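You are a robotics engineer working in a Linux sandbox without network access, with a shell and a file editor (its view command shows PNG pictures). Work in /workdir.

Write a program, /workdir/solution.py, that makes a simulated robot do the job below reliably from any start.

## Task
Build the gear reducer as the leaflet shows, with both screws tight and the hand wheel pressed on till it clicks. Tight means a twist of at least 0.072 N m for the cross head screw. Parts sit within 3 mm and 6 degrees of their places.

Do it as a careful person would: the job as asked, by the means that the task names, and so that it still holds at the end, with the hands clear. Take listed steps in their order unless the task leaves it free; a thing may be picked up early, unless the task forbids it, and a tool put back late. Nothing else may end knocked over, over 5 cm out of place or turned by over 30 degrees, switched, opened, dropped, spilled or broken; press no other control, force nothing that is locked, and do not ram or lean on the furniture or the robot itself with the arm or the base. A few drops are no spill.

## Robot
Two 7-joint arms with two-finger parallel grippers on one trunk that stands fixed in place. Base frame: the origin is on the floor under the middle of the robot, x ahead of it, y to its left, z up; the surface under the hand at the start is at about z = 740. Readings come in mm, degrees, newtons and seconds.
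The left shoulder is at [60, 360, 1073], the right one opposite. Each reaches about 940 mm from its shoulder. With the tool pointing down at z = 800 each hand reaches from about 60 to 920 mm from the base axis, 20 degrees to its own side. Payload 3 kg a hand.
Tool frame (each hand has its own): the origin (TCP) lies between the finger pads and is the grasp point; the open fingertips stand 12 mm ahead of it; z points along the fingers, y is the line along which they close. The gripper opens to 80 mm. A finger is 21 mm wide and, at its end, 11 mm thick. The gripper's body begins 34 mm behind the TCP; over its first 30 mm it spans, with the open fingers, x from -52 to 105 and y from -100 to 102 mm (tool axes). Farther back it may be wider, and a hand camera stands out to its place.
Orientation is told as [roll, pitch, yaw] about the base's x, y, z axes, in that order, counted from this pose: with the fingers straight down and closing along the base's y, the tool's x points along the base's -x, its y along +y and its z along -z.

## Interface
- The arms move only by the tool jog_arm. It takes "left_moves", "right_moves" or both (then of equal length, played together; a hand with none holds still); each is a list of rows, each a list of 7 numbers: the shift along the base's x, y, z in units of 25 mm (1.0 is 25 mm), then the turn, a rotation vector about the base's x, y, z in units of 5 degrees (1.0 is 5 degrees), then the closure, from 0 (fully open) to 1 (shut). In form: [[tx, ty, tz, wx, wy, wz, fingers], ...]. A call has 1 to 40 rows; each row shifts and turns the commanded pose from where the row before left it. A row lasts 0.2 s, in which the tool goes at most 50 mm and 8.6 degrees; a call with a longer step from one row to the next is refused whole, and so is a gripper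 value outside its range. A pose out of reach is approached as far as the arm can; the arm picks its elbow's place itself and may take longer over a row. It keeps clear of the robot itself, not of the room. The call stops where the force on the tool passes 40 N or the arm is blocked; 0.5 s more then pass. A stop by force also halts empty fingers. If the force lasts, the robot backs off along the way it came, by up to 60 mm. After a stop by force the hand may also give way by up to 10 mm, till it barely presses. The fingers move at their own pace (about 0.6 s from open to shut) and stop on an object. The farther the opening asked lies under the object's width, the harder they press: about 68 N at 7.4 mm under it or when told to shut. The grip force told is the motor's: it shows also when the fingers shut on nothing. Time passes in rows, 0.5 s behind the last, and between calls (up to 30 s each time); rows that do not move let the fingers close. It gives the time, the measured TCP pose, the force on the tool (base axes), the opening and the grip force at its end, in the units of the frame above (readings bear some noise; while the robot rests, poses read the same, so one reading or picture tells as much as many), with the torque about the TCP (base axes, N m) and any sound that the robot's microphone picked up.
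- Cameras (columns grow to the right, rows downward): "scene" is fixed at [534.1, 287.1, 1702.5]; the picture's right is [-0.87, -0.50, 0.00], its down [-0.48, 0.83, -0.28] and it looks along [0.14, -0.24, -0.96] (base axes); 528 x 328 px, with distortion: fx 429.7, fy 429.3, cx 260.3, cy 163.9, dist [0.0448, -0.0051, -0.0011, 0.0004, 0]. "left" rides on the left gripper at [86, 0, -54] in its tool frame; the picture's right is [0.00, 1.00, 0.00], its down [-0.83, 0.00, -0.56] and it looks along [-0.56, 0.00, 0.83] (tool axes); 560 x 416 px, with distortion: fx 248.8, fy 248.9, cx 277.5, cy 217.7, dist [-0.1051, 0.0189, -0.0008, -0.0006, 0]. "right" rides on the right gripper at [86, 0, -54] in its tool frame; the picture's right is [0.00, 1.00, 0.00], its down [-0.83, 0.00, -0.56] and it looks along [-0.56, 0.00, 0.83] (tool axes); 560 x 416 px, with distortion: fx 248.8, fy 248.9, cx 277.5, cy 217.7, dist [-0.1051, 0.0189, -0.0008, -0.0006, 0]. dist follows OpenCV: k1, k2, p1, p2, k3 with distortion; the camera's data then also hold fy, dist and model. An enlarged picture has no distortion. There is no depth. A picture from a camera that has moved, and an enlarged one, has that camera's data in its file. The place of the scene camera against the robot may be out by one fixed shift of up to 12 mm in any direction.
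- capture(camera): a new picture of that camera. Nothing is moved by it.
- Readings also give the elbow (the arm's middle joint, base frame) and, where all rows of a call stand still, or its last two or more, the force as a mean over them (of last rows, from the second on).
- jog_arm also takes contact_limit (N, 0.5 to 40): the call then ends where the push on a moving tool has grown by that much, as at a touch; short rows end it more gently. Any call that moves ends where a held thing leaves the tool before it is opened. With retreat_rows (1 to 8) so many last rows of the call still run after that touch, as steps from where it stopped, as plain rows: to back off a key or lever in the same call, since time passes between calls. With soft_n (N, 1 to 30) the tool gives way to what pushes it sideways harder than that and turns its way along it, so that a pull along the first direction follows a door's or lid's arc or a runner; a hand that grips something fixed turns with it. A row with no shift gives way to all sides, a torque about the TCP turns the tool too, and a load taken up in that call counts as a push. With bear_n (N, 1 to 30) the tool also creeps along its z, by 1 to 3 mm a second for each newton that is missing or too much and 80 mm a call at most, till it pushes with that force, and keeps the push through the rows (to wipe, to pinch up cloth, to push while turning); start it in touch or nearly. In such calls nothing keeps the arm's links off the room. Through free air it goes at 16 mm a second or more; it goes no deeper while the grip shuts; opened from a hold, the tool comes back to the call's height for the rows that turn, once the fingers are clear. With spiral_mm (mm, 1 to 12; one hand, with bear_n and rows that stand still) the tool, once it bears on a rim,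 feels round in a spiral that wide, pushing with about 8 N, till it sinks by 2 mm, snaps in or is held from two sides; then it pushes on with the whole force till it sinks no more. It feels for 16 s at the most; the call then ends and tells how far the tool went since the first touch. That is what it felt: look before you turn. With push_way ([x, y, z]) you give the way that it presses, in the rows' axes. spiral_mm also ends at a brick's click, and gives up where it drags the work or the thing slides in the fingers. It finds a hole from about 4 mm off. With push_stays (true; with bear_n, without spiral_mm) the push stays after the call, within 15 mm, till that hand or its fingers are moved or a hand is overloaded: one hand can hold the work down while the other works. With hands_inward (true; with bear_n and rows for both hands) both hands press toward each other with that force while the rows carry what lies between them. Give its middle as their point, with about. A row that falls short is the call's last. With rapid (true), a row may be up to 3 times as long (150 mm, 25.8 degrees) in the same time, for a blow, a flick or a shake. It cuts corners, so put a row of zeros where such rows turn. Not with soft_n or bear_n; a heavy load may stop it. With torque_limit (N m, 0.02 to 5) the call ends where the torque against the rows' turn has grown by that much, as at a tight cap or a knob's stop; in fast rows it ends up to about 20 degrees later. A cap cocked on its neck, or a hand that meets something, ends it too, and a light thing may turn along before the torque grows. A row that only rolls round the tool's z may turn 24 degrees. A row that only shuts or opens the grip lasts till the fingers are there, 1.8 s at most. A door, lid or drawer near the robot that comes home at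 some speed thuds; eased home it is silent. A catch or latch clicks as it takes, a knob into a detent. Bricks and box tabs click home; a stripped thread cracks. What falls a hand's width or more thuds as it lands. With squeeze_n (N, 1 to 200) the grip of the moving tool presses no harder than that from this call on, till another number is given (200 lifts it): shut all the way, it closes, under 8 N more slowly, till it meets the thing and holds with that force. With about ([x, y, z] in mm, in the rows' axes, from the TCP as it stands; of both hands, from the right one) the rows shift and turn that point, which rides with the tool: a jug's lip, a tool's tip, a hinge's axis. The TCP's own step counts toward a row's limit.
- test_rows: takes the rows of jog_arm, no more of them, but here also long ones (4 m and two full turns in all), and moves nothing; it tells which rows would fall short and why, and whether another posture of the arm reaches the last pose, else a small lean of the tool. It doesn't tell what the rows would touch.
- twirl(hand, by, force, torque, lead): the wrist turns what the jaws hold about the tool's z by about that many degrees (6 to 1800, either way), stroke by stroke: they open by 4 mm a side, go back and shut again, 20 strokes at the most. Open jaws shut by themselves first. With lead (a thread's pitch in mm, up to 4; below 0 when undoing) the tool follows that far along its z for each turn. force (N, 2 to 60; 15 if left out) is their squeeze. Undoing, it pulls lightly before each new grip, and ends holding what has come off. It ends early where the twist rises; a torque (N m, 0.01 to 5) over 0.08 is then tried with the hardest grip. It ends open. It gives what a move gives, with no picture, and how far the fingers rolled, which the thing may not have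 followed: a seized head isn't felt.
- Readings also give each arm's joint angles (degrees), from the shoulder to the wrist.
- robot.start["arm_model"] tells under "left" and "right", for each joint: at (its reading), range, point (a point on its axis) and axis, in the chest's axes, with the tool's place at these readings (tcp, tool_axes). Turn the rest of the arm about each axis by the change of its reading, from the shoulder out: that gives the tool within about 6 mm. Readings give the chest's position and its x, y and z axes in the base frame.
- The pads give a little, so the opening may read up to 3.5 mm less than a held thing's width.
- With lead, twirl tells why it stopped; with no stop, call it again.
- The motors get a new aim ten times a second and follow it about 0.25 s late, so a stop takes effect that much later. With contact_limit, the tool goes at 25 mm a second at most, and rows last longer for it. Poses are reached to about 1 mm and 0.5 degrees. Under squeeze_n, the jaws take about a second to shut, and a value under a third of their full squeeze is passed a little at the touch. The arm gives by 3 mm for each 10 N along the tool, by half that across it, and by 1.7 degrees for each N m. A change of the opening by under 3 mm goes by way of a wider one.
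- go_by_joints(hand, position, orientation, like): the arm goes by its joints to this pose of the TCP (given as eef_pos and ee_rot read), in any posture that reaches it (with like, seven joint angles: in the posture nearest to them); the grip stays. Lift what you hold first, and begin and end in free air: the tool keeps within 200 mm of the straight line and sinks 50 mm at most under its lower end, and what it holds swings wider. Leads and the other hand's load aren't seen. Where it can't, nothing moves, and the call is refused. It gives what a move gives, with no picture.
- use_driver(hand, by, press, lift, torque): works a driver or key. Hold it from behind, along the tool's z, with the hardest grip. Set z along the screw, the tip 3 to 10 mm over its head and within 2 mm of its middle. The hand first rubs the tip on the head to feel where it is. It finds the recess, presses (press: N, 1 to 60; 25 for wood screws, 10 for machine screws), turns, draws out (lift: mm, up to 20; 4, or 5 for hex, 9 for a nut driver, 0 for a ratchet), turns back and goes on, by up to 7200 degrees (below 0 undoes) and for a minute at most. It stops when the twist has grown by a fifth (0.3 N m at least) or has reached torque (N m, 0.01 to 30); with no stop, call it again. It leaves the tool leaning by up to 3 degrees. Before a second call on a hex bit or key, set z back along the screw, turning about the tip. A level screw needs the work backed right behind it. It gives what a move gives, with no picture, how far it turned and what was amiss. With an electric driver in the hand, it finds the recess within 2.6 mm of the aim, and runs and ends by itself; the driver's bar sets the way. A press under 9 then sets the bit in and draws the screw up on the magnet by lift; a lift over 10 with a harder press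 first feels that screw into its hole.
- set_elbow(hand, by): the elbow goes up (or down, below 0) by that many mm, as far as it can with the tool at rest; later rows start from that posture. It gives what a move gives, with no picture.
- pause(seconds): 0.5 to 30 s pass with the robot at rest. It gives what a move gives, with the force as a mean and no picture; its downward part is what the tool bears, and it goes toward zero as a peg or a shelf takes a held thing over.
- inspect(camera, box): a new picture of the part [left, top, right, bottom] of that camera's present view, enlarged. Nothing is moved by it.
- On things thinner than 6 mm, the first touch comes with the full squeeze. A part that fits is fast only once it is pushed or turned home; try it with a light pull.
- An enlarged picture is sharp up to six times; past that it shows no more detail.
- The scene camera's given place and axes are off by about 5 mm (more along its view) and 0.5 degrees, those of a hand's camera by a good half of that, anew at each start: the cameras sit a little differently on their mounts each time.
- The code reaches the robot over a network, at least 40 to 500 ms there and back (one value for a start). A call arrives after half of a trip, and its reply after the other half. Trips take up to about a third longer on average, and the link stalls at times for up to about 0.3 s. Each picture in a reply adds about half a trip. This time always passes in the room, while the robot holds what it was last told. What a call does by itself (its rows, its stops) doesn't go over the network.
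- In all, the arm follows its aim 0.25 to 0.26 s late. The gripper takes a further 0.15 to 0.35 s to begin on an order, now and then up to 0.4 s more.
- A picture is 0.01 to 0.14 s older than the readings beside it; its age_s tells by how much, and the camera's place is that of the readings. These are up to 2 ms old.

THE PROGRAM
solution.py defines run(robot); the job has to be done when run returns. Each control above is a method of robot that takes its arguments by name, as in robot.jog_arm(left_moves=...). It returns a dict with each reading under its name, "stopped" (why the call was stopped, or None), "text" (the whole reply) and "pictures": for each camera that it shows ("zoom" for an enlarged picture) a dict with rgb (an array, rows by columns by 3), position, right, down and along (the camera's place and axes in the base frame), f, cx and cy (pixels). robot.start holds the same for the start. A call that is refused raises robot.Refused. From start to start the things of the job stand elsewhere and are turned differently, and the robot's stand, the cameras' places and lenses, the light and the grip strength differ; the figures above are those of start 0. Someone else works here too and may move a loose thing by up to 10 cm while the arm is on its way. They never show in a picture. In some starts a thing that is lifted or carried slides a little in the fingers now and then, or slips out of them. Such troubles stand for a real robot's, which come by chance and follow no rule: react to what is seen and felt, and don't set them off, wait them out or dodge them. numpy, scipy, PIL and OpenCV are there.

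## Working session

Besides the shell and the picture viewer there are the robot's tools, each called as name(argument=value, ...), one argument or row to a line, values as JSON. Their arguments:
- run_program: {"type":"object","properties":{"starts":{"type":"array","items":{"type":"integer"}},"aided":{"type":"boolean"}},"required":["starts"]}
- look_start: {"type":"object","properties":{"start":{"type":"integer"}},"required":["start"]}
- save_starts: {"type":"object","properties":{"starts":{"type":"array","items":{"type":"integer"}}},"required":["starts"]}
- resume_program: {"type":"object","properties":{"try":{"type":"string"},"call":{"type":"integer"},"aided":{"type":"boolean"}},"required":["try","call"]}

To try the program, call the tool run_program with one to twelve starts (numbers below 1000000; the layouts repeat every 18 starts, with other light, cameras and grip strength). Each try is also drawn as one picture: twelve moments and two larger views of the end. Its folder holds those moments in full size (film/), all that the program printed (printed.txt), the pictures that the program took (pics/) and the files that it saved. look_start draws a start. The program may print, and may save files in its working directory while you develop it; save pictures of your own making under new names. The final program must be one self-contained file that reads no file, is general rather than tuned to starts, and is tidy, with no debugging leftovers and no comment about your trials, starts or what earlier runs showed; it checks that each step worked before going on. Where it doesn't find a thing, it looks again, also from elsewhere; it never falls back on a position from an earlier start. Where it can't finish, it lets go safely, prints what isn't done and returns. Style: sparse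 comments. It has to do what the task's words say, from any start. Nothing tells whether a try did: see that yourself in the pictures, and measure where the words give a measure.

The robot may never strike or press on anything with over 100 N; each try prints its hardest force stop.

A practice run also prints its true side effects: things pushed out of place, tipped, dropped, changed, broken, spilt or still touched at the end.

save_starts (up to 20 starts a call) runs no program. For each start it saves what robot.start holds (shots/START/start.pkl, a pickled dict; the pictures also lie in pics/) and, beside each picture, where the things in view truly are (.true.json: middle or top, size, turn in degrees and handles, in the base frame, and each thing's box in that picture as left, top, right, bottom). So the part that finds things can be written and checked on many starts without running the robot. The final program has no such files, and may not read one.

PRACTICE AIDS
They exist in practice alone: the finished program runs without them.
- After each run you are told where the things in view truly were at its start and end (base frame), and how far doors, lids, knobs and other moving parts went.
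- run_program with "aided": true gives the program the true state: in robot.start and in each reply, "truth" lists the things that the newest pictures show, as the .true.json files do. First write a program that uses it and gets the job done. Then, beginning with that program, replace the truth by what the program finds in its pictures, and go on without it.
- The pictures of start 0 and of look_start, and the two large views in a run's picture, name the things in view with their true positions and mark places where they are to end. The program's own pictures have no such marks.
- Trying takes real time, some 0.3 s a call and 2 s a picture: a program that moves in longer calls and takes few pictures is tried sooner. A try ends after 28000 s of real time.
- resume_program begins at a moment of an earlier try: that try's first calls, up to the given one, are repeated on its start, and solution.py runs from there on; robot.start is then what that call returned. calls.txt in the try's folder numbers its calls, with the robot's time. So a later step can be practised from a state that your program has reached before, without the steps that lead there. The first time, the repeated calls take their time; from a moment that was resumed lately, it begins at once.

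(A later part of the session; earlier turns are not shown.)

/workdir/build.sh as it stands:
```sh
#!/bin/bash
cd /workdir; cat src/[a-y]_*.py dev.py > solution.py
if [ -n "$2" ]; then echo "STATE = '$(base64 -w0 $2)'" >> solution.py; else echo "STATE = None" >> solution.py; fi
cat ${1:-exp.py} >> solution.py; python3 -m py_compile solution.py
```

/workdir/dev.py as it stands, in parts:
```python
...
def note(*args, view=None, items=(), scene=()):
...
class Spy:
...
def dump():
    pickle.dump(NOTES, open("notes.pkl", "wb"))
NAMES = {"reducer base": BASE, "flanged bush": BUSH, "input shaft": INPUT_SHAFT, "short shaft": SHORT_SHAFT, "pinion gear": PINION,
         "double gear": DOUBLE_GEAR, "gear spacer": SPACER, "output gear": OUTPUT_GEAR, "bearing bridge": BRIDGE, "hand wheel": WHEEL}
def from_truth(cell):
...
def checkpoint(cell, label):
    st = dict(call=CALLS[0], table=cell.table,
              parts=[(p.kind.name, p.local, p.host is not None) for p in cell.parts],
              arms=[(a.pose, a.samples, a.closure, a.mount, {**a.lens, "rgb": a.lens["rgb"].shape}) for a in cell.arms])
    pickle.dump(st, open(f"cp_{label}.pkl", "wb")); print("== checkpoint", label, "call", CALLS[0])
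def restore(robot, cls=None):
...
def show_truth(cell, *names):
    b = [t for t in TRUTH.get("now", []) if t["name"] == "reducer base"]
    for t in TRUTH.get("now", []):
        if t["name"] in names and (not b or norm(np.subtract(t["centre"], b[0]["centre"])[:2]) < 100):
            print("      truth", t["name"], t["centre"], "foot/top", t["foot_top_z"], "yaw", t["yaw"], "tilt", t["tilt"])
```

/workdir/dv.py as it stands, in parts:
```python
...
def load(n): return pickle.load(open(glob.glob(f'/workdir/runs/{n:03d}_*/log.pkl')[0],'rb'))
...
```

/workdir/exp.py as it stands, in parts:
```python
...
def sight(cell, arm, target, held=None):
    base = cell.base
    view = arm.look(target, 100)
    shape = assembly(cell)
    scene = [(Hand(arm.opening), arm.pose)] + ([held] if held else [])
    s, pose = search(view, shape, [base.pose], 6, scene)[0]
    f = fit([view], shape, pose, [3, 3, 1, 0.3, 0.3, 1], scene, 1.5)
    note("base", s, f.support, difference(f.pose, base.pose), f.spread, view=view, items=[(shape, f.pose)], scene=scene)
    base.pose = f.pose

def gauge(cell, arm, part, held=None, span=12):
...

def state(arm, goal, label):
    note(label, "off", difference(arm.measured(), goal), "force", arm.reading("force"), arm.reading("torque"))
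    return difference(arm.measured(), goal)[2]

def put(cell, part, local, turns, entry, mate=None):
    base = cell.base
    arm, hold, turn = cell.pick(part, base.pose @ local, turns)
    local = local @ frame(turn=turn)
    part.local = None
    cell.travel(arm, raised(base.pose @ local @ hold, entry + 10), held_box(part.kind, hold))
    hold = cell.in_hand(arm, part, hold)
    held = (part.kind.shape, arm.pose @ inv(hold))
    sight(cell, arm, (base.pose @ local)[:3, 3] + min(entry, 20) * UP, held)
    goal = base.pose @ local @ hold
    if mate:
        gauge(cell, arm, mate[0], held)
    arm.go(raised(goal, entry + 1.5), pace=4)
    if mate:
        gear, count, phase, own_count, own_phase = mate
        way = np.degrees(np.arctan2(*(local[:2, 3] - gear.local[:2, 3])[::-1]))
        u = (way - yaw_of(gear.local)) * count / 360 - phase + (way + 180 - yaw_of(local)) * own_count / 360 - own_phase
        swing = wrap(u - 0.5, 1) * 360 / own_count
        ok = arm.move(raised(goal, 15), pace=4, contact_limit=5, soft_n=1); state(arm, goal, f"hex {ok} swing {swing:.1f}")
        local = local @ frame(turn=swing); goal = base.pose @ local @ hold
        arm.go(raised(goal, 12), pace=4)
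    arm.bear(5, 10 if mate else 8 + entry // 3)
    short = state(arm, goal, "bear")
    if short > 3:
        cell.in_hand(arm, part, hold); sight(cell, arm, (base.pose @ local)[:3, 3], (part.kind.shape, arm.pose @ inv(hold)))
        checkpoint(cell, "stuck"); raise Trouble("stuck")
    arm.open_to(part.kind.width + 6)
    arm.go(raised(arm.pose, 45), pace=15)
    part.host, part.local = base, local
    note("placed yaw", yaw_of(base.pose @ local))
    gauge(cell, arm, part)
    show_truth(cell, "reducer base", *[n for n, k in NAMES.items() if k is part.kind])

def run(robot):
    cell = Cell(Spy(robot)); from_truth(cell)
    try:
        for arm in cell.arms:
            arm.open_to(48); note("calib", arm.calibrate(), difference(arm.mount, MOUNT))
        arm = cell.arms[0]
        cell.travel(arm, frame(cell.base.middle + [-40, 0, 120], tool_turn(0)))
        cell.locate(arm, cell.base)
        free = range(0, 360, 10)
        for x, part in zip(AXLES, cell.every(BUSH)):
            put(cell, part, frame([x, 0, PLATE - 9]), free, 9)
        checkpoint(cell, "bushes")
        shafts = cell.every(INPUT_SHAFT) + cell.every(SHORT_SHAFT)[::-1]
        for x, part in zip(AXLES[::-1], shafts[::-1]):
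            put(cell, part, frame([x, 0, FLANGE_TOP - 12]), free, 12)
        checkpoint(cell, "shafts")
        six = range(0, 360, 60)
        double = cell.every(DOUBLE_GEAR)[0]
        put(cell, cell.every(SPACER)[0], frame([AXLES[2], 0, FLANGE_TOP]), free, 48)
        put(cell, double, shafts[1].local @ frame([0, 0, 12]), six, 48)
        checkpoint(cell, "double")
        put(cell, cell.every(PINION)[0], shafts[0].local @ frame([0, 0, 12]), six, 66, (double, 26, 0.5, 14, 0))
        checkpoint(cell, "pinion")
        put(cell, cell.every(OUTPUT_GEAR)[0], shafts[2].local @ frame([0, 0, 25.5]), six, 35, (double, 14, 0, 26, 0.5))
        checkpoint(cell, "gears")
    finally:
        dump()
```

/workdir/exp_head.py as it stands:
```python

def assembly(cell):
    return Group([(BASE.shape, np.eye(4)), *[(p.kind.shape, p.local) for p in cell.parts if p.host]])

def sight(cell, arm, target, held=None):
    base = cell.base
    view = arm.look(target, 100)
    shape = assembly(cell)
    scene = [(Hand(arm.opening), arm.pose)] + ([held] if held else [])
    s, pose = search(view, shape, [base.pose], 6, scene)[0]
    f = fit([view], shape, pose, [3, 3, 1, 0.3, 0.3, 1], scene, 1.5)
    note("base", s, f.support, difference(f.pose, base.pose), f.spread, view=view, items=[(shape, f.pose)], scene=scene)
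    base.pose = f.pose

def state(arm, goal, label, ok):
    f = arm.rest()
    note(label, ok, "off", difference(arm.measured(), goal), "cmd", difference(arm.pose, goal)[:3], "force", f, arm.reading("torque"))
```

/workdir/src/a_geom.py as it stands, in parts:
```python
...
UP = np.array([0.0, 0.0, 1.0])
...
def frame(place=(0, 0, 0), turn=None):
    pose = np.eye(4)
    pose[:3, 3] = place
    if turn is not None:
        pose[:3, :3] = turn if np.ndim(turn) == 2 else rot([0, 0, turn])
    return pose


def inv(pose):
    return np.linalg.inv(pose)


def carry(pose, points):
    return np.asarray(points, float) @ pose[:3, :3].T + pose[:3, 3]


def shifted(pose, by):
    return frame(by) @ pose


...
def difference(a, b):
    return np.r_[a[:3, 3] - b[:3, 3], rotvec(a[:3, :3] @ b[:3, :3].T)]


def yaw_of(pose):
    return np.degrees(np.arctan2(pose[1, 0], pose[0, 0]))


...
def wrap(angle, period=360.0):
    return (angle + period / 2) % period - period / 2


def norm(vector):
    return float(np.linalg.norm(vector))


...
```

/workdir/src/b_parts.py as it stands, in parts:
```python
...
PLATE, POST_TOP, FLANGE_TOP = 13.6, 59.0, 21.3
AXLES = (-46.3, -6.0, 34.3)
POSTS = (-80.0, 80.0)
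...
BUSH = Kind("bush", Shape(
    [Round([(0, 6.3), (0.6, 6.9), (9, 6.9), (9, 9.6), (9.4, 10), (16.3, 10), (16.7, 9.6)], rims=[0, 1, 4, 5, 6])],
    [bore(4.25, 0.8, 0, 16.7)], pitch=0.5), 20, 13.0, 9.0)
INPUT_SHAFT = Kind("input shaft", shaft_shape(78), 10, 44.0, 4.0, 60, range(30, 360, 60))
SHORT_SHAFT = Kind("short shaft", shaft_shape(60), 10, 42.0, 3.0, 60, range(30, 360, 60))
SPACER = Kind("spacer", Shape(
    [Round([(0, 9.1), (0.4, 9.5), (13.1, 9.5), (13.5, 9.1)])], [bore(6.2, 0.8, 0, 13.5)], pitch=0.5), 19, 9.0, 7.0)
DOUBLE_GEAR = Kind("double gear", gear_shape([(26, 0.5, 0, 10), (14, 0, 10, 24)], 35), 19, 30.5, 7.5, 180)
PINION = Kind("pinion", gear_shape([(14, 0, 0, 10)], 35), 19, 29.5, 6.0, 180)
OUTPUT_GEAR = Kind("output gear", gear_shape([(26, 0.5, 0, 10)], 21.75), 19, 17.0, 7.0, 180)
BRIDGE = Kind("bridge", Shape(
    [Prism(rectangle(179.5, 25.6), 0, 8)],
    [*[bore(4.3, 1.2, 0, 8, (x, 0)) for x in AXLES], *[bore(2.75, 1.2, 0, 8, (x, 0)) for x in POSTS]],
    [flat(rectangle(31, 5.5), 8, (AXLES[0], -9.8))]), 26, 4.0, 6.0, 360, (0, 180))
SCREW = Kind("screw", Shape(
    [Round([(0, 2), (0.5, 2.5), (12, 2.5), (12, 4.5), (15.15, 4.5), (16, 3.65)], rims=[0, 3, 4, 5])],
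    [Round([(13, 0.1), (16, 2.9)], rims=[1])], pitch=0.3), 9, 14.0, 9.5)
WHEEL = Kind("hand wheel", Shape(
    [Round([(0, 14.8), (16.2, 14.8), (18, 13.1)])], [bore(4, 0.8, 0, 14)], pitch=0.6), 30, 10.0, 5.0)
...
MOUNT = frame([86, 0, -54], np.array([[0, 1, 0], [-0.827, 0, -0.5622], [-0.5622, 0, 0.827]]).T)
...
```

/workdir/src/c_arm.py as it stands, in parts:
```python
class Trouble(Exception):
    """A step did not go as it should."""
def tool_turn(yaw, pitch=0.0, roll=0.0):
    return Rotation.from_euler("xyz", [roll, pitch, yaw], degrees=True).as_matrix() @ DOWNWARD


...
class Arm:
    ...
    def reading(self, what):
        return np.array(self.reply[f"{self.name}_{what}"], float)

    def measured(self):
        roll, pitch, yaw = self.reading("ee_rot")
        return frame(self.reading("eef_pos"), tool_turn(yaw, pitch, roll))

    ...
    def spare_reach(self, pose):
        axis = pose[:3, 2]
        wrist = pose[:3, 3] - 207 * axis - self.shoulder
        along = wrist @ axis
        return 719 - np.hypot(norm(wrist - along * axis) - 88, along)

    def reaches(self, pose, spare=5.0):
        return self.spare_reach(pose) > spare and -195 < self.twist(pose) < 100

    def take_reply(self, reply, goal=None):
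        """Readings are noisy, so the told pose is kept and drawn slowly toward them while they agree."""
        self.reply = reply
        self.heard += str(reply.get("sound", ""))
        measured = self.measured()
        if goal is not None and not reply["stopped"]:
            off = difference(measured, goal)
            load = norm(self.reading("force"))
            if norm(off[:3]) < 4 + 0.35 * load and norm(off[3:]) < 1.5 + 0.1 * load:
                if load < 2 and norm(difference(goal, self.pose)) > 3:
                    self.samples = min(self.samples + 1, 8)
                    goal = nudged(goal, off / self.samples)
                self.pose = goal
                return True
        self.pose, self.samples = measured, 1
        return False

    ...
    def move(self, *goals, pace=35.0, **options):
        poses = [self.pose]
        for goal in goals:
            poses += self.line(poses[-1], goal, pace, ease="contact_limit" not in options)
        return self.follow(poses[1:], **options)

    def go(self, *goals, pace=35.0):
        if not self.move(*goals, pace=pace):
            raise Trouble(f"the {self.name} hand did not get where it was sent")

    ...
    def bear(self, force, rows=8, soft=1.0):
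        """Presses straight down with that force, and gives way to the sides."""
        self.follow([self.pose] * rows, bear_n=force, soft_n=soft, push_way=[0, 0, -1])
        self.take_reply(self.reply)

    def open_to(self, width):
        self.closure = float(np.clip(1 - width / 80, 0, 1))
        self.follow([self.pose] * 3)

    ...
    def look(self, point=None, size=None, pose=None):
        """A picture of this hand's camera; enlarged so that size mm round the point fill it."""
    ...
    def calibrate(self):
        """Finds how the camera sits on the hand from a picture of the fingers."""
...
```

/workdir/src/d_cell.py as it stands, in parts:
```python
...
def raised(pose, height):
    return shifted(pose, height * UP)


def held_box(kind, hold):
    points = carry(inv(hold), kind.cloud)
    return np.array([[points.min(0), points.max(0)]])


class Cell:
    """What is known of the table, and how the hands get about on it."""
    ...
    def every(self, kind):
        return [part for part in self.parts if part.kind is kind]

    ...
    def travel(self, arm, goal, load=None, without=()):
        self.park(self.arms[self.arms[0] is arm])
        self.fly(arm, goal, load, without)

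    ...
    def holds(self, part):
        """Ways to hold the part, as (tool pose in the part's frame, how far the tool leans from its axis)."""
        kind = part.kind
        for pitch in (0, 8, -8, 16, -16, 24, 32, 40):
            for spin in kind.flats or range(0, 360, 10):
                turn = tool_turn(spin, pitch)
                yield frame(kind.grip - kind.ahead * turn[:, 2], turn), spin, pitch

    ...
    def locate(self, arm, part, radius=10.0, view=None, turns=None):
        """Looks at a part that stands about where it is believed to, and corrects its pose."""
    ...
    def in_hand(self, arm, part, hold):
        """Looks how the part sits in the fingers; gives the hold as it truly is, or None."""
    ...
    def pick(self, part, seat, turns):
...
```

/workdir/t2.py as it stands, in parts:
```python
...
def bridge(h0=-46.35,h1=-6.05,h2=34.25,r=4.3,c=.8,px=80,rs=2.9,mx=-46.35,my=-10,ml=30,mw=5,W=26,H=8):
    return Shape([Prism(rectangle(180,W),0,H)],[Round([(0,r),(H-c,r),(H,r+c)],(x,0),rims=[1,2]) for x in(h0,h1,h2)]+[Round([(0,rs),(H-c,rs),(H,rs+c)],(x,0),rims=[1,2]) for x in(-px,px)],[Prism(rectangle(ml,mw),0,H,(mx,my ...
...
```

```bash
cd /workdir; grep -v -e " pick " -e gripped -e "reducer base" runs/013*/printed.txt | cut -c1-170 | head -70
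```

```text
[2s #2]  calib True [ 2.11  0.11 -4.46  0.07 -0.22  0.05]
[4s #4]  calib True [ 2.74  0.35 -2.22 -0.05  0.21  0.09]
[12s #7] n000 locate base 0.63 0.82 [ 0.29 -0.06 -0.11 -0.06 -0.37  0.2 ]
[18s #9] n001 locate bush 0.65 0.93 [ 0.51  0.62  0.25 -0.1   0.12  0.38]
[34s #16] n002 in hand bush 0.55 0.95 [ 0.14  0.04 -1.19  0.22  0.17  0.27] [0.1  0.02 0.08 0.4  0.11 2.78]
[34s #17] n003 base 0.60 0.77 [-0.56 -0.3   0.73 -0.02 -0.02 -0.25] [0.04 0.03 0.05 0.05 0.08 0.04]
[40s #19]  bear off [-1.34  0.61  1.94 -0.14 -0.12  0.1 ] force [-0.4 -1.2  0.5] [ 0.02  0.01 -0.05]
[44s #21]  placed yaw -108.05
[44s #22] n004 gauge bush 0.65 0.90 [-1.63  0.37  0.98  0.1   0.66 -0.13] yaw -108.18 [0.11 0.03 0.15 0.21 0.18 4.  ]
      truth flanged bush [645.0, 96.0, 754.0] foot/top [745.0, 762.0] yaw -108.0 tilt 0
[50s #24] n005 locate bush 0.63 0.93 [-0.56  0.58  0.01 -0.08 -0.    0.07]
[64s #31] n006 in hand bush 0.53 0.91 [ 0.56  0.03 -0.39  0.3   0.21 -0.01] [0.1  0.02 0.08 0.11 0.11 3.  ]
[64s #32] n007 base 0.63 0.85 [-0.9   1.04  0.21  0.25  0.86  0.51] [0.07 0.02 0.07 0.05 0.1  0.04]
[70s #34]  bear off [ 0.56 -0.81  0.94 -0.2   0.07  0.25] force [-0.8 -0.7  4.6] [-0.06  0.04  0.02]
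[74s #36]  placed yaw -97.54
[74s #37] n008 gauge bush 0.66 0.90 [ 0.54 -1.26  2.45 -0.11  0.01  0.08] yaw -97.47 [0.12 0.05 0.14 0.19 0.16 3.99]
      truth flanged bush [645.0, 96.0, 754.0] foot/top [745.0, 762.0] yaw -108.0 tilt 0
      truth flanged bush [661.0, 58.0, 754.0] foot/top [745.0, 762.0] yaw -98.0 tilt 0
[79s #39] n009 locate bush 0.62 0.88 [ 0.88 -1.38  2.09 -0.09 -0.03 -0.04]
[94s #46] n010 in hand bush 0.54 0.91 [ 0.06  0.05 -0.37  0.03  0.13  0.  ] [0.1  0.01 0.08 0.11 0.1  3.  ]
[94s #47] n011 base 0.64 0.84 [-0.3  -1.55  1.24  0.26  0.61  0.57] [0.08 0.02 0.07 0.06 0.09 0.05]
[99s #49]  bear off [ 0.04 -0.41 -1.01 -0.29 -0.57 -0.33] force [0.  0.  5.9] [-0.2 -0.1  0. ]
[103s #51]  placed yaw -136.97
[103s #52] n012 gauge bush 0.67 0.90 [ 0.24 -0.12  0.83 -0.27 -0.6   0.11] yaw -136.86 [0.13 0.05 0.15 0.19 0.17 3.99]
      truth flanged bush [645.0, 96.0, 754.0] foot/top [745.0, 762.0] yaw -108.0 tilt 0
      truth flanged bush [661.0, 58.0, 754.0] foot/top [745.0, 762.0] yaw -97.0 tilt 0
      truth flanged bush [676.0, 21.0, 754.0] foot/top [745.0, 762.0] yaw -138.0 tilt 0
== checkpoint bushes call 52
[108s #54] n013 locate short shaft 0.39 0.80 [ 0.78  0.18  0.2   0.07 -0.02 -0.72]
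[122s #61] n014 in hand short shaft 0.27 0.63 [-1.05  0.02  1.27  0.49  0.35 -0.8 ] [0.3  0.02 0.21 0.05 0.23 0.57]
[122s #62] n015 base 0.65 0.84 [ 1.09  0.22 -1.16  0.26 -1.21 -0.8 ] [0.03 0.08 0.1  0.1  0.09 0.04]
[129s #64]  bear off [-0.09 -0.12 -1.43 -0.12 -0.06 -0.14] force [-0.7  0.4  5.5] [ 0.01  0.01 -0.01]
[133s #66]  placed yaw -117.77
[133s #67] n016 gauge short shaft 0.44 0.72 [ 0.34  0.39  0.77 -0.6  -0.01 -1.09] yaw -118.85 [0.03 0.17 0.22 0.16 0.06 0.59]
      truth short shaft [676.0, 21.0, 780.0] foot/top [750.0, 810.0] yaw -118.0 tilt 0
[138s #69] n017 locate short shaft 0.39 0.78 [ 1.36  0.25  0.09  0.07  0.08 -0.45]
[151s #76] n018 in hand short shaft 0.34 0.71 [-0.41  0.03  0.54  0.54  0.57 -0.3 ] [0.29 0.02 0.2  0.05 0.23 0.48]
[151s #77] n019 base 0.63 0.73 [-0.15 -0.18  0.14 -0.22 -0.39 -0.1 ] [0.03 0.07 0.07 0.08 0.08 0.03]
[157s #79]  bear off [-0.33 -0.23 -1.4   0.23  0.09  0.17] force [-0.2 -0.8  3.4] [-0.03  0.02 -0.01]
[161s #81]  placed yaw -117.86
[161s #82] n020 gauge short shaft 0.46 0.85 [ 0.2  -0.07  0.36 -0.47  0.29 -0.43] yaw -118.28 [0.03 0.17 0.22 0.15 0.06 0.46]
      truth short shaft [676.0, 21.0, 780.0] foot/top [750.0, 810.0] yaw -118.0 tilt 0
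      truth short shaft [661.0, 59.0, 780.0] foot/top [750.0, 810.0] yaw -118.0 tilt 1
[167s #84] n021 locate input shaft 0.59 0.71 [ 1.54 -0.74  0.05  0.34  0.24  1.8 ]
[182s #91] n022 in hand input shaft 0.45 0.74 [-1.01 -0.    0.59  0.44  1.66  2.18] [0.3  0.02 0.19 0.06 0.29 0.72]
[182s #92] n023 base 0.55 0.77 [-0.48 -0.52 -0.16 -0.79  0.8   0.34] [0.02 0.05 0.05 0.04 0.05 0.02]
[190s #94]  bear off [-0.24  0.79 -0.16 -0.1  -0.33 -0.16] force [-0.8 -0.9  3.5] [ 0.02  0.04 -0.01]
[193s #96]  placed yaw -127.52
[193s #97] n024 gauge input shaft 0.56 0.73 [-0.45 -0.25 -0.3   1.39 -0.73 -0.52] yaw -128.04 [0.03 0.2  0.22 0.18 0.07 0.8 ]
      truth input shaft [645.0, 96.0, 789.0] foot/top [750.0, 828.0] yaw -127.0 tilt 1
== checkpoint shafts call 97
[207s #100] n025 locate spacer 0.66 0.85 [ 0.76 -0.62 -0.79 -0.01 -0.06 -0.  ]
[222s #107] n026 in hand spacer 0.52 0.93 [-1.5   0.04  0.04 -0.09 -1.1  -0.02] [0.12 0.02 0.08 0.16 0.12 3.  ]
[222s #108] n027 base 0.51 0.77 [ 0.45  1.93 -0.14  0.39 -0.28  0.05] [0.02 0.04 0.04 0.03 0.03 0.02]
[234s #110]  bear off [-0.67 -1.54  2.33  0.21 -0.13  0.1 ] force [ 0.1  1.2 -1.1] [ 0.04 -0.01 -0.02]
[238s #112]  placed yaw -37.47
[238s #113] n028 gauge spacer 0.60 0.83 [-0.36 -0.3  -0.76  0.31 -0.09 -0.01] yaw -37.48 [0.05 0.09 0.13 0.15 0.13 4.  ]
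      truth gear spacer [676.0, 21.0, 768.0] foot/top [762.0, 775.0] yaw -38.0 tilt 0
[248s #116] n029 locate double gear 0.48 0.78 [-0.34 -1.03  0.51 -0.39 -0.05  0.21]
[268s #123] n030 in hand double gear 0.39 0.74 [ 1.14  0.01 -0.06  0.11 -0.11 -0.16] [0.08 0.02 0.08 0.08 0.1  0.08]
[268s #124] n031 base 0.52 0.70 [-0.19  0.25  0.55  0.2   0.1  -0.37] [0.02 0.03 0.05 0.03 0.04 0.02]
[280s #126]  bear off [-0.21  0.07 -0.45  0.15  0.05  0.13] force [-1.6  0.5  1.1] [-0.03  0.07 -0.01]
[284s #128]  placed yaw -118.27
[284s #129] n032 gauge double gear 0.41 0.78 [ 0.26 -0.48 -0.27 -0.51  0.13  0.15] yaw -118.12 [0.03 0.06 0.1  0.07 0.07 0.05]
      truth double gear [661.0, 59.0, 779.0] foot/top [762.0, 797.0] yaw -118.0 tilt 0
== checkpoint double call 129
[293s #131] n033 locate pinion 0.53 0.78 [-0.45  0.38  0.09  0.14 -0.13  0.  ]
[310s #138] n034 in hand pinion 0.43 0.86 [-0.55 -0.1   0.23  0.4  -0.64 -0.29] [0.11 0.02 0.09 0.09 0.11 0.16]
[310s #139] n035 base 0.51 0.65 [-1.07 -2.06 -0.97 -0.76  0.44  0.31] [0.02 0.04 0.05 0.04 0.03 0.02]
[310s #140] n036 gauge double gear 0.39 0.81 [ 0.58  0.31  0.36  0.17 -0.13 -0.21] yaw -118.01 [0.02 0.11 0.15 0.09 0.09 0.07]
```

```bash
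cd /workdir; cat src/[a-d]_*.py > /tmp/m.py; cat > t10.py <<'E'
import sys; sys.path.insert(0,'/tmp')
from m import *
import json,pickle
np.set_printoptions(precision=0,suppress=True,linewidth=200)
class R: pass
for n in range(18):
    r=R(); r.start=pickle.load(open(f'shots/{n}/start.pkl','rb'))
    T={}
    import glob
    for f in glob.glob(f'shots/{n}/pics/*.true.json'):
        j=json.load(open(f)); j=j if isinstance(j,list) else j.get('things',j)
        for t in j: T[t['name']]=t
    arms=[Arm(r,'left'),Arm(r,'right')]
    b=T['bearing bridge']; B=frame([*b['centre'][:2],754],b['yaw']); ba=T['reducer base']; BA=frame([*ba['centre'][:2],740],ba['yaw'])
    out=[]
    for xs in ([0],[-35,35],[-78,78]):
        best=(99,)
        for a in arms:
          for x in xs:
            for spin in (0,180):
              for pitch in (0,-10,10,-20,20,-30,30):
                for roll in range(-45,46,3):
                    t=tool_turn(spin,pitch,roll); P=B@frame([x,0,4]-6*t[:,2],t)
                    if a.reaches(P) and a.reaches(raised(P,30)):
                        best=min(best,(abs(roll)+abs(pitch)/100,a.name[0],x,spin,pitch,roll))
        out.append(best[1:])
    posts=[max(a.spare_reach(frame(carry(BA,[x,0,80]),tool_turn(0))) for a in arms) for x in POSTS]
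    print(n,'bridge',B[:2,3],b['yaw'],'base',BA[:2,3],ba['yaw'],out,np.array(posts))
E
python3 t10.py
```

```text
0 bridge [799. -17.] -67.0 base [664.  53.] -68.0 [('l', 0, 0, -20, 0), ('l', -35, 0, -10, 0), ('l', -78, 0, 0, 0)] [186.  86.]
1 bridge [862.  38.] -103.0 base [708.  22.] -78.0 [('l', 0, 0, -10, 24), ('r', 35, 180, -30, -15), ('r', 78, 180, -30, -3)] [123.  75.]
2 bridge [848. -44.] -93.0 base [653.  52.] -69.0 [('r', 0, 180, -30, -9), ('r', 35, 180, -30, -6), ('r', 78, 180, -20, -3)] [194.  98.]
3 bridge [819.  42.] -85.0 base [697.  61.] -88.0 [('l', 0, 0, -30, 0), ('l', -35, 0, -10, 0), ('l', -78, 0, 0, 0)] [134.  80.]
4 bridge [808.  67.] -95.0 base [706.  31.] -87.0 [('l', 0, 0, -20, 0), ('l', -35, 0, 0, 0), ('l', -78, 0, 0, 0)] [117.  85.]
5 bridge [805.  81.] -98.0 base [658.  81.] -61.0 [('l', 0, 0, -10, 0), ('l', -35, 0, 0, 0), ('l', -78, 0, 0, 0)] [208.  79.]
6 bridge [778. -12.] -123.0 base [644.  17.] -96.0 [('r', 0, 180, -10, 0), ('r', 35, 180, 0, 0), ('r', 78, 180, 0, 0)] [157. 157.]
7 bridge [866.  62.] -85.0 base [721.  31.] -109.0 [('l', 0, 0, -30, 15), ('l', -35, 0, -30, 9), ('l', -78, 0, -20, 6)] [73. 96.]
8 bridge [780. -27.] -69.0 base [645.  55.] -92.0 [('r', 0, 0, 0, 0), ('l', -35, 0, 0, 0), ('l', -78, 0, 0, 0)] [176. 133.]
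9 bridge [791.  23.] -67.0 base [638.  48.] -127.0 [('l', 0, 0, -10, 0), ('l', -35, 0, 0, 0), ('l', -78, 0, 0, 0)] [132. 173.]
10 bridge [849. -22.] -65.0 base [698.  18.] -111.0 [('l', 0, 0, -30, 15), ('l', -35, 0, -30, 0), ('l', -78, 0, -10, 0)] [ 87. 125.]
11 bridge [785. -22.] -110.0 base [660.  29.] -90.0 [('r', 0, 180, -10, 0), ('r', 35, 180, 0, 0), ('r', 78, 180, 0, 0)] [155. 130.]
12 bridge [839.  -5.] -87.0 base [687.  42.] -96.0 [('l', 0, 0, -30, 12), ('l', -35, 0, -30, 6), ('l', -78, 0, -30, 3)] [127. 108.]
13 bridge [794.   8.] -66.0 base [672.  36.] -87.0 [('l', 0, 0, -10, 0), ('l', -35, 0, 0, 0), ('l', -78, 0, 0, 0)] [150. 113.]
14 bridge [852.  16.] -102.0 base [688.  63.] -57.0 [('r', 0, 180, -30, -18), ('r', 35, 180, -30, -9), ('r', 78, 180, -30, 0)] [177.  45.]
15 bridge [840.  61.] -90.0 base [661.  57.] -111.0 [('l', 0, 0, -30, 6), ('l', -35, 0, -30, 3), ('l', -78, 0, -30, 0)] [135. 138.]
16 bridge [866.  -2.] -107.0 base [710.  43.] -80.0 [('r', 0, 180, -30, -21), ('r', 35, 180, -30, -9), ('r', 78, 180, -30, 0)] [126.  67.]
17 bridge [820.  22.] -92.0 base [702.  72.] -63.0 [('l', 0, 0, -20, 6), ('l', -35, 0, -20, 3), ('l', -78, 0, -20, 0)] [162.  38.]
```

```bash
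cd /workdir; ls runs/00[1-7]*/ | head -60; ls pics | head -60; python3 -c "
import json;print(open('shots/0/pics/000_scene.true.json').read()[:900])"
```

```text
runs/002_start1/:
calls.txt
film
film.png
pics
printed.txt
solution.py

runs/003_start1/:
calls.txt
film
film.png
pics
printed.txt
solution.py

runs/004_start1/:
calls.txt
film
film.png
pics
printed.txt
solution.py

runs/005_start1/:
calls.txt
film
film.png
log.pkl
pics
printed.txt
solution.py

runs/006_start1/:
calls.txt
film
film.png
log.pkl
pics
printed.txt
solution.py

runs/007_start11/:
calls.txt
film
film.png
log.pkl
pics
printed.txt
solution.py

runs/007_start2/:
calls.txt
film
film.png
log.pkl
pics
printed.txt
solution.py
s.png
sheet0.png
sheet1.png
{"time_s": 0.0, "things": [{"name": "reducer base", "centre": [664.0, 53.0, 769.0], "size": [192.0, 60.0, 59.0], "yaw": -68.0, "tilt": 0, "foot_top_z": [740.0, 799.0], "box": [243, 129, 280, 215]}, {"name": "flanged bush", "centre": [776.0, 175.0, 748.0], "size": [20.0, 20.0, 17.0], "yaw": -91.0, "tilt": 0, "foot_top_z": [740.0, 757.0], "box": [187, 187, 197, 197]}, {"name": "input shaft", "centre": [786.0, 423.0, 783.0], "size": [10.0, 12.0, 78.0], "yaw": -89.0, "tilt": 0, "foot_top_z": [744.0, 822.0], "box": [112, 286, 126, 292]}, {"name": "flanged bush", "centre": [699.0, 258.0, 748.0], "size": [20.0, 20.0, 17.0], "yaw": -72.0, "tilt": 0, "foot_top_z": [740.0, 757.0], "box": [196, 236, 206, 246]}, {"name": "short shaft", "centre": [787.0, 380.0, 774.0], "size": [10.0, 12.0, 60.0], "yaw": -89.0, "tilt": 0, "foot_top_z": [744.0, 804.0], "box": [127, 267, 138, 273]}, {"name": "flanged bu
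```

```bash
cd /workdir; python3 - <<'E'
s=open('exp.py').read()
head=s[:s.index('def state(')]
head=head.replace('''    base.pose = f.pose
''','''    spot = carry(inv(base.pose), target)
    level = frame(turn=yaw_of(f.pose))
    base.pose = shifted(level, carry(f.pose, spot) - carry(level, spot))
''').replace("span=12","span=6")
head+='''
def state(arm, goal, label):
    note(label, "off", difference(arm.measured(), goal), "force", arm.reading("force"), arm.reading("torque"))
    return difference(arm.measured(), goal)[2]

def sink(arm, goal, force=5, rows=8):
    for k in range(5):
        arm.bear(force, rows)
        short = state(arm, goal, "bear")
        if short < 1.5 or arm.reading("force")[2] > 0.6 * force:
            break
    return short

def put(cell, part, local, turns, entry, mate=None, view=True, short_by=0):
    base = cell.base
    arm, hold, turn = cell.pick(part, base.pose @ local, turns)
    local = local @ frame(turn=turn)
    part.local = None
    cell.travel(arm, raised(base.pose @ local @ hold, entry + 10), held_box(part.kind, hold))
    hold = cell.in_hand(arm, part, hold)
    held = (part.kind.shape, arm.pose @ inv(hold))
    sight(cell, arm, (base.pose @ local)[:3, 3] + min(entry, 20) * UP, held)
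    goal = base.pose @ local @ hold
    if mate:
        gauge(cell, arm, mate[0], held)
    arm.go(raised(goal, entry + 1.5), pace=4)
    if mate:
        gear, count, phase, own_count, own_phase = mate
        way = np.degrees(np.arctan2(*(local[:2, 3] - gear.local[:2, 3])[::-1]))
        u = (way - yaw_of(gear.local)) * count / 360 - phase + (way + 180 - yaw_of(local)) * own_count / 360 - own_phase
        swing = wrap(u - 0.5, 1) * 360 / own_count
        ok = arm.move(raised(goal, 15), pace=4, contact_limit=8, soft_n=1); state(arm, goal, f"hex {ok} swing {swing:.1f}")
        local = local @ frame(turn=swing); goal = base.pose @ local @ hold
        arm.go(raised(goal, 12), pace=4)
    short = sink(arm, goal, 5, 10 if mate else 8 + entry // 3)
    if short > 3 + short_by:
        cell.in_hand(arm, part, hold); sight(cell, arm, (base.pose @ local)[:3, 3], (part.kind.shape, arm.pose @ inv(hold)))
        checkpoint(cell, "stuck"); raise Trouble("stuck")
    arm.open_to(part.kind.width + 6)
    arm.go(raised(arm.pose, 45), pace=15)
    part.host, part.local = base, local
    note("placed yaw", yaw_of(base.pose @ local))
    gauge(cell, arm, part)
    show_truth(cell, "reducer base", *[n for n, k in NAMES.items() if k is part.kind])
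NAMES["cross head screw"] = SCREW
'''
open('exp_head.py','w').write(head)
open('exp.py','w').write(head+'''
def run(robot):
    cell = restore(robot)
    try:
        six = range(0, 360, 60); free = range(0, 360, 10)
        shafts = sorted(cell.every(INPUT_SHAFT) + cell.every(SHORT_SHAFT), key=lambda p: p.local[0, 3])
        double = cell.every(DOUBLE_GEAR)[0]
        put(cell, cell.every(OUTPUT_GEAR)[0], shafts[2].local @ frame([0, 0, 25.5]), six, 35, (double, 14, 0, 26, 0.5))
        checkpoint(cell, "gears")
        arm = cell.arms[0]; bridge = cell.every(BRIDGE)[0]
        cell.travel(arm, frame(bridge.middle + [-70, 20, 50], tool_turn(-20, -10)))
        for x in (-70, 0, 70):
            note("rest", view=arm.look(carry(bridge.pose, [x, 0, 0]), 60))
        put(cell, bridge, frame([0, 0, POST_TOP]), [0], 29)
        checkpoint(cell, "bridge")
        for x, part in zip(POSTS, cell.every(SCREW)):
            put(cell, part, frame([x, 0, POST_TOP]), free, 8)
        checkpoint(cell, "screws")
    finally:
        dump()
''')
s=open('src/d_cell.py').read()
s=s.replace("(0, 8, -8, 16, -16, 24, 32, 40)","(0, 8, -8, 16, -16, 24, -24, 32, 40)")
open('src/d_cell.py','w').write(s)
s=open('src/b_parts.py').read()
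s=s.replace("26, 4.0, 6.0, 360, (0, 180))","26, 4.5, 9.5, 360, (0, 180))")
open('src/b_parts.py','w').write(s)
E
./build.sh exp.py runs/013_start0/cp_pinion.pkl
```

```text
(no output)
```

resume_program(
  try="013_start0",
  call=147,
  aided=true,
)

```text
start 0: the program crashed; ended at 339 s after 2 calls; force stops 0; side effects: none; picture: runs/014_start0/film.png
truly, at the start (base frame, mm): reducer base middle [664.0, 53.0, 769.0], turned -68.0 degrees; flanged bush middle [776.0, 175.0, 748.0], turned -91.0 degrees; input shaft middle [786.0, 423.0, 783.0], turned -89.0 degrees; flanged bush middle [699.0, 258.0, 748.0], turned -72.0 degrees; short shaft middle [787.0, 380.0, 774.0], turned -89.0 degrees; flanged bush middle [722.0, 354.0, 748.0], turned -96.0 degrees; short shaft middle [788.0, 337.0, 774.0], turned -89.0 degrees; pinion gear middle [630.0, 214.0, 757.0], turned -68.0 degrees; double gear middle [627.0, 293.0, 757.0], turned -77.0 degrees; gear spacer middle [631.0, -163.0, 747.0], turned -53.0 degrees; output gear middle [597.0, -226.0, 751.0], turned -82.0 degrees; bearing bridge middle [799.0, -17.0, 758.0], turned -67.0 degrees; hand wheel middle [732.0, -154.0, 749.0], turned -80.0 degrees; bridge rest middle [799.0, -17.0, 747.0], turned -67.0 degrees; cross screwdriver middle [786.0, -331.0, 755.0], turned -20.0 degrees
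truly, at the end (base frame, mm): reducer base middle [663.0, 53.0, 769.0], turned -67.0 degrees; flanged bush middle [645.0, 95.0, 754.0], turned -108.0 degrees; input shaft middle [641.0, 52.0, 760.0], turned -100.0 degrees; flanged bush middle [661.0, 58.0, 754.0], turned -97.0 degrees; short shaft middle [676.0, 21.0, 780.0], turned -117.0 degrees; flanged bush middle [676.0, 21.0, 754.0], turned -137.0 degrees; short shaft middle [661.0, 58.0, 780.0], turned -118.0 degrees; pinion gear middle [630.0, 214.0, 757.0], turned -68.0 degrees; double gear middle [627.0, 293.0, 757.0], turned -77.0 degrees; gear spacer middle [676.0, 21.0, 768.0], turned -38.0 degrees; output gear middle [597.0, -226.0, 751.0], turned -82.0 degrees; bearing bridge middle [799.0, -17.0, 758.0], turned -67.0 degrees; hand wheel middle [732.0, -154.0, 749.0], turned -80.0 degrees; cross screwdriver middle [786.0, -331.0, 755.0], turned -20.0 degrees; shaft holder middle [788.0, 338.0, 748.0], turned -89.0 degrees
Traceback (most recent call last):
  File "solution.py", line 954, in run
    put(cell, cell.every(OUTPUT_GEAR)[0], shafts[2].local @ frame([0, 0, 25.5]), six, 35, (double, 14, 0, 26, 0.5))
    ~~~^^^^^^^^^^^^^^^^^^^^^^^^^^^^^^^^^^^^^^^^^^^^^^^^^^^^^^^^^^^^^^^^^^^^^^^^^^^^^^^^^^^^^^^^^^^^^^^^^^^^^^^^^^^^
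  File "solution.py", line 917, in put
    arm, hold, turn = cell.pick(part, base.pose @ local, turns)
                      ~~~~~~~~~^^^^^^^^^^^^^^^^^^^^^^^^^^^^^^^^
  File "solution.py", line 785, in pick
    self.travel(arm, raised(part.pose @ hold, 45))
    ~~~~~~~~~~~^^^^^^^^^^^^^^^^^^^^^^^^^^^^^^^^^^^
  File "solution.py", line 687, in travel
    self.park(self.arms[self.arms[0] is arm])
    ~~~~~~~~~^^^^^^^^^^^^^^^^^^^^^^^^^^^^^^^^
  File "solution.py", line 684, in park
    self.fly(arm, goal)
    ~~~~~~~~^^^^^^^^^^^
  File "solution.py", line 703, in fly
    arm.go(*[b for a, b in zip(stops, stops[1:]) if norm(difference(a, b)) > 0.01])
    ~~~~~~^^^^^^^^^^^^^^^^^^^^^^^^^^^^^^^^^^^^^^^^^^^^^^^^^^^^^^^^^^^^^^^^^^^^^^^^^
  File "solution.py", line 599, in go
    raise Trouble(f"the {self.name} hand did not get where it was sent")
<run_path>.Trouble: the left hand did not get where it was sent
```

```bash
cd /workdir; grep -v -e "reducer base" runs/014*/printed.txt | cut -c1-170 | head -24
```

```text
Traceback (most recent call last):
  File "solution.py", line 954, in run
    put(cell, cell.every(OUTPUT_GEAR)[0], shafts[2].local @ frame([0, 0, 25.5]), six, 35, (double, 14, 0, 26, 0.5))
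    ~~~^^^^^^^^^^^^^^^^^^^^^^^^^^^^^^^^^^^^^^^^^^^^^^^^^^^^^^^^^^^^^^^^^^^^^^^^^^^^^^^^^^^^^^^^^^^^^^^^^^^^^^^^^^^^
  File "solution.py", line 917, in put
    arm, hold, turn = cell.pick(part, base.pose @ local, turns)
                      ~~~~~~~~~^^^^^^^^^^^^^^^^^^^^^^^^^^^^^^^^
  File "solution.py", line 785, in pick
    self.travel(arm, raised(part.pose @ hold, 45))
    ~~~~~~~~~~~^^^^^^^^^^^^^^^^^^^^^^^^^^^^^^^^^^^
  File "solution.py", line 687, in travel
    self.park(self.arms[self.arms[0] is arm])
    ~~~~~~~~~^^^^^^^^^^^^^^^^^^^^^^^^^^^^^^^^
  File "solution.py", line 684, in park
    self.fly(arm, goal)
    ~~~~~~~~^^^^^^^^^^^
  File "solution.py", line 703, in fly
    arm.go(*[b for a, b in zip(stops, stops[1:]) if norm(difference(a, b)) > 0.01])
    ~~~~~~^^^^^^^^^^^^^^^^^^^^^^^^^^^^^^^^^^^^^^^^^^^^^^^^^^^^^^^^^^^^^^^^^^^^^^^^^
  File "solution.py", line 599, in go
```

```bash
cd /workdir; cat exp_head.py > exp.py; cat >> exp.py <<'E'

def run(robot):
    cell = Cell(Spy(robot)); from_truth(cell)
    try:
        for arm in cell.arms:
            arm.open_to(48); note("calib", arm.calibrate(), difference(arm.mount, MOUNT))
        arm = cell.arms[0]
        cell.travel(arm, frame(cell.base.middle + [-40, 0, 120], tool_turn(0)))
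        cell.locate(arm, cell.base)
        bridge = cell.every(BRIDGE)[0]
        cell.travel(arm, frame(bridge.middle + [-70, 20, 60], tool_turn(-20, -10)))
        for x in (-70, 0, 70):
            note("rest", view=arm.look(carry(bridge.pose, [x, 0, 0]), 60))
        free = range(0, 360, 10); six = range(0, 360, 60)
        for x, part in zip(AXLES, cell.every(BUSH)):
            put(cell, part, frame([x, 0, PLATE - 9]), free, 9)
        shafts = cell.every(INPUT_SHAFT) + cell.every(SHORT_SHAFT)[::-1]
        for x, part in zip(AXLES[::-1], shafts[::-1]):
            put(cell, part, frame([x, 0, FLANGE_TOP - 12]), free, 12)
        double = cell.every(DOUBLE_GEAR)[0]
        put(cell, cell.every(SPACER)[0], frame([AXLES[2], 0, FLANGE_TOP]), free, 48)
        put(cell, double, shafts[1].local @ frame([0, 0, 12]), six, 48)
        put(cell, cell.every(PINION)[0], shafts[0].local @ frame([0, 0, 12]), six, 66, (double, 26, 0.5, 14, 0))
        put(cell, cell.every(OUTPUT_GEAR)[0], shafts[2].local @ frame([0, 0, 25.5]), six, 35, (double, 14, 0, 26, 0.5))
        print("=====")
        put(cell, bridge, frame([0, 0, POST_TOP]), [0], 29)
        for x, part in zip(POSTS, cell.every(SCREW)):
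            put(cell, part, frame([x, 0, POST_TOP]), free, 8)
        for x, part, force in zip(POSTS, cell.every(SCREW), (15, 30)):
            arm = max(cell.arms, key=lambda a: a.spare_reach(frame(part.middle, tool_turn(0))))
            tool = cell.base.pose @ frame([x, 0, POST_TOP + 8 + 12 + 4.5], tool_turn(0))
            arm.closure = 1 - 20 / 80
            cell.travel(arm, raised(tool, 30))
            sight(cell, arm, part.middle); gauge(cell, arm, part)
            tool = cell.base.pose @ frame([x, 0, POST_TOP + 8 + 12 + 4.5], tool_turn(0))
            arm.go(raised(tool, 10), pace=10); arm.move(tool, pace=2, contact_limit=5)
            for k in range(3):
                r = cell.robot.twirl(hand=arm.name, by=720, force=force, torque=0.1, lead=0.8)
                arm.take_reply(r); print(r["text"][-900:] if k == 0 else "", r.keys() if k == 0 else "")
                note("twirled", difference(arm.measured(), tool), arm.opening, view=arm.look(part.middle, 40))
                show_truth(cell, "cross head screw", "reducer base")
            arm.closure = 1 - 20 / 80
            arm.go(raised(arm.pose, 45), pace=15)
        wheel = cell.every(WHEEL)[0]
        put(cell, wheel, frame([AXLES[0], 0, 87.3 - 14]), free, 14, short_by=20)
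    finally:
        dump()
E
./build.sh
```

```text
(no output)
```

run_program(
  starts=[0],
  aided=true,
)

```text
start 0: the program crashed; ended at 347 s after 152 calls; force stops 0; side effects: none; picture: runs/015_start0/film.png
truly, at the start (base frame, mm): reducer base middle [664.0, 53.0, 769.0], turned -68.0 degrees; flanged bush middle [776.0, 175.0, 748.0], turned -91.0 degrees; input shaft middle [786.0, 423.0, 783.0], turned -89.0 degrees; flanged bush middle [699.0, 258.0, 748.0], turned -72.0 degrees; short shaft middle [787.0, 380.0, 774.0], turned -89.0 degrees; flanged bush middle [722.0, 354.0, 748.0], turned -96.0 degrees; short shaft middle [788.0, 337.0, 774.0], turned -89.0 degrees; pinion gear middle [630.0, 214.0, 757.0], turned -68.0 degrees; double gear middle [627.0, 293.0, 757.0], turned -77.0 degrees; gear spacer middle [631.0, -163.0, 747.0], turned -53.0 degrees; output gear middle [597.0, -226.0, 751.0], turned -82.0 degrees; bearing bridge middle [799.0, -17.0, 758.0], turned -67.0 degrees; hand wheel middle [732.0, -154.0, 749.0], turned -80.0 degrees; bridge rest middle [799.0, -17.0, 747.0], turned -67.0 degrees; cross screwdriver middle [786.0, -331.0, 755.0], turned -20.0 degrees
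truly, at the end (base frame, mm): reducer base middle [664.0, 53.0, 769.0], turned -68.0 degrees; flanged bush middle [646.0, 96.0, 754.0], turned -99.0 degrees; input shaft middle [646.0, 96.0, 789.0], turned -135.0 degrees; flanged bush middle [661.0, 59.0, 754.0], turned -95.0 degrees; short shaft middle [677.0, 21.0, 780.0], turned -122.0 degrees; flanged bush middle [676.0, 21.0, 754.0], turned -138.0 degrees; short shaft middle [661.0, 59.0, 780.0], turned -119.0 degrees; pinion gear middle [646.0, 96.0, 780.0], turned -75.0 degrees; double gear middle [662.0, 59.0, 779.0], turned -119.0 degrees; gear spacer middle [676.0, 21.0, 768.0], turned -39.0 degrees; output gear middle [597.0, -226.0, 751.0], turned -82.0 degrees; bearing bridge middle [799.0, -17.0, 758.0], turned -67.0 degrees; hand wheel middle [732.0, -154.0, 749.0], turned -80.0 degrees; bridge rest middle [799.0, -17.0, 747.0], turned -67.0 degrees; shaft holder middle [788.0, 338.0, 748.0], turned -89.0 degrees; leaflet middle [1021.0, 62.0, 873.0], turned -104.0 degrees
ick double gear left 0 (np.float64(-77.1036865433448), array([-0.23, -0.16,  0.  ])) 229.86
[277s #125]  gripped 17.90 38.1 [-0.4 -0.1 -0.2]
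[283s #128] n033 in hand double gear 0.38 0.73 [-0.35  0.   -0.03  0.34 -0.09 -0.23] [0.09 0.02 0.08 0.09 0.11 0.09]
[283s #129] n034 base 0.51 0.64 [ 0.15 -0.48  1.09 -0.2   0.24 -0.32] [0.02 0.03 0.06 0.03 0.03 0.02]
[294s #131]  bear off [-0.08  0.12 16.47 -0.02 -0.06 -0.16] force [ 0.4 -0.3 -0.3] [-0.01 -0.02  0.  ]
[300s #132]  bear off [ 0.12 -0.48 -0.03 -0.08  0.44 -0.26] force [-0.5 -1.   5. ] [-0.03  0.   -0.02]
[304s #134]  placed yaw -119.11
[304s #135] n035 gauge double gear 0.39 0.79 [ 0.76 -0.83  0.94 -0.18  0.2  -0.25] yaw -119.36 [0.03 0.06 0.1  0.08 0.07 0.05]
      truth reducer base [664.0, 53.0, 769.0] foot/top [740.0, 799.0] yaw -68.0 tilt 0
      truth double gear [662.0, 59.0, 779.0] foot/top [762.0, 797.0] yaw -119.0 tilt 0
[311s #137] n036 locate pinion 0.53 0.74 [-0.53 -0.53  0.82  0.03 -0.11 -0.44]
[311s #137]  pick pinion left 60 (np.float64(-108.43721456743947), array([ 0.03, -0.11,  0.  ])) 211.37
[322s #141]  gripped 17.20 38.5 [ 0.4 -0.6  2.2]
[327s #144] n037 in hand pinion 0.44 0.85 [ 0.67 -0.09  0.41  0.43 -0.6  -0.69] [0.11 0.02 0.09 0.09 0.11 0.15]
[327s #145] n038 base 0.51 0.65 [-0.03 -0.99 -0.24 -0.55  0.37  0.29] [0.02 0.05 0.06 0.04 0.03 0.02]
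[327s #146] n039 gauge double gear 0.40 0.83 [ 0.22  0.02  0.35 -0.33  0.07 -0.1 ] yaw -119.17 [0.02 0.12 0.16 0.09 0.09 0.07]
[339s #148]  hex True swing -8.5 off [-1.15 -1.3  14.18 -0.12  0.28  0.2 ] force [-0.2  0.   1.1] [ 0.03 -0.02  0.01]
[343s #150]  bear off [-1.05  1.47  0.98 -0.04 -0.06 -0.04] force [-0.9  1.2  5.1] [-0.02  0.08  0.01]
Traceback (most recent call last):
  File "solution.py", line 969, in run
    put(cell, cell.every(PINION)[0], shafts[0].local @ frame([0, 0, 12]), six, 66, (double, 26, 0.5, 14, 0))
    ~~~^^^^^^^^^^^^^^^^^^^^^^^^^^^^^^^^^^^^^^^^^^^^^^^^^^^^^^^^^^^^^^^^^^^^^^^^^^^^^^^^^^^^^^^^^^^^^^^^^^^^^
  File "solution.py", line 941, in put
    arm.go(raised(arm.pose, 45), pace=15)
    ~~~~~~^^^^^^^^^^^^^^^^^^^^^^^^^^^^^^^
  File "solution.py", line 599, in go
    raise Trouble(f"the {self.name} hand did not get where it was sent")
<run_path>.Trouble: the left hand did not get where it was sent
```

```bash
cd /workdir; grep -e bear -e hex runs/015*/printed.txt | cut -c1-150 | head -20; sed -n '/=====/,$p' runs/015*/printed.txt | grep -v -e "reducer base" | cut -c1-250 | head -40
```

```text
[42s #23]  bear off [ 0.63 -0.68  1.19  0.09 -0.17  0.07] force [0.5 0.2 5. ] [-0.09 -0.04  0.04]
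[71s #38]  bear off [ 1.28 -0.63  1.22  0.01 -0.09 -0.26] force [-0.6  0.   5.1] [0.04 0.04 0.02]
[101s #53]  bear off [ 0.58 -0.44 -0.87 -0.38 -0.    0.08] force [ 0.8 -1.2  3.5] [ 0.01 -0.01 -0.02]
[130s #68]  bear off [-1.11 -0.6  -2.03 -0.16 -0.17 -0.4 ] force [ 0.3 -1.3  3.1] [-0.01 -0.03 -0.03]
[160s #83]  bear off [ 0.35  0.08 -1.72  0.2  -0.06 -0.18] force [-0.9 -0.7  4.7] [-0.01  0.    0.05]
[193s #98]  bear off [-1.1   0.18  0.22  0.14 -0.14 -0.37] force [-0.5  0.   3.1] [0.01 0.   0.03]
[244s #114]  bear off [ 0.61 -1.79  3.49 -0.12 -0.11 -0.06] force [1.  0.2 0.7] [ 0.05 -0.01  0.02]
[250s #115]  bear off [ 1.31 -0.39 -1.81  0.11 -0.12  0.04] force [-2.3 -0.5  5.2] [ 0.06 -0.02  0.01]
[294s #131]  bear off [-0.08  0.12 16.47 -0.02 -0.06 -0.16] force [ 0.4 -0.3 -0.3] [-0.01 -0.02  0.  ]
[300s #132]  bear off [ 0.12 -0.48 -0.03 -0.08  0.44 -0.26] force [-0.5 -1.   5. ] [-0.03  0.   -0.02]
[339s #148]  hex True swing -8.5 off [-1.15 -1.3  14.18 -0.12  0.28  0.2 ] force [-0.2  0.   1.1] [ 0.03 -0.02  0.01]
[343s #150]  bear off [-1.05  1.47  0.98 -0.04 -0.06 -0.04] force [-0.9  1.2  5.1] [-0.02  0.08  0.01]
```

```bash
cd /workdir; python3 - <<'E'
s=open('src/c_arm.py').read()
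s=s.replace('''            if norm(off[:3]) < 4 + 0.35 * load and''','''            if norm(off[:3]) < 4 + 2.5 / self.samples + 0.35 * load and''')
s=s.replace('''        if not self.move(*goals, pace=pace):
            raise Trouble(f"the {self.name} hand did not get where it was sent")''','''        if self.move(*goals, pace=pace):
            return
        near = not self.reply["stopped"] and norm(difference(self.pose, goals[-1])) < 15
        if not (near and self.move(goals[-1], pace=pace)):
            raise Trouble(f"the {self.name} hand did not get where it was sent")''')
open('src/c_arm.py','w').write(s)
s=open('exp.py').read()
a=s.index("        for x, part in zip(AXLES, cell.every(BUSH))"); b=s.index('        print("=====")')
s=s[:a]+'''        put(cell, cell.every(BUSH)[0], frame([AXLES[0], 0, PLATE - 9]), free, 9)
        put(cell, cell.every(INPUT_SHAFT)[0], frame([AXLES[0], 0, FLANGE_TOP - 12]), free, 12)
'''+s[b:]
open('exp.py','w').write(s)
E
./build.sh
```

```text
(no output)
```

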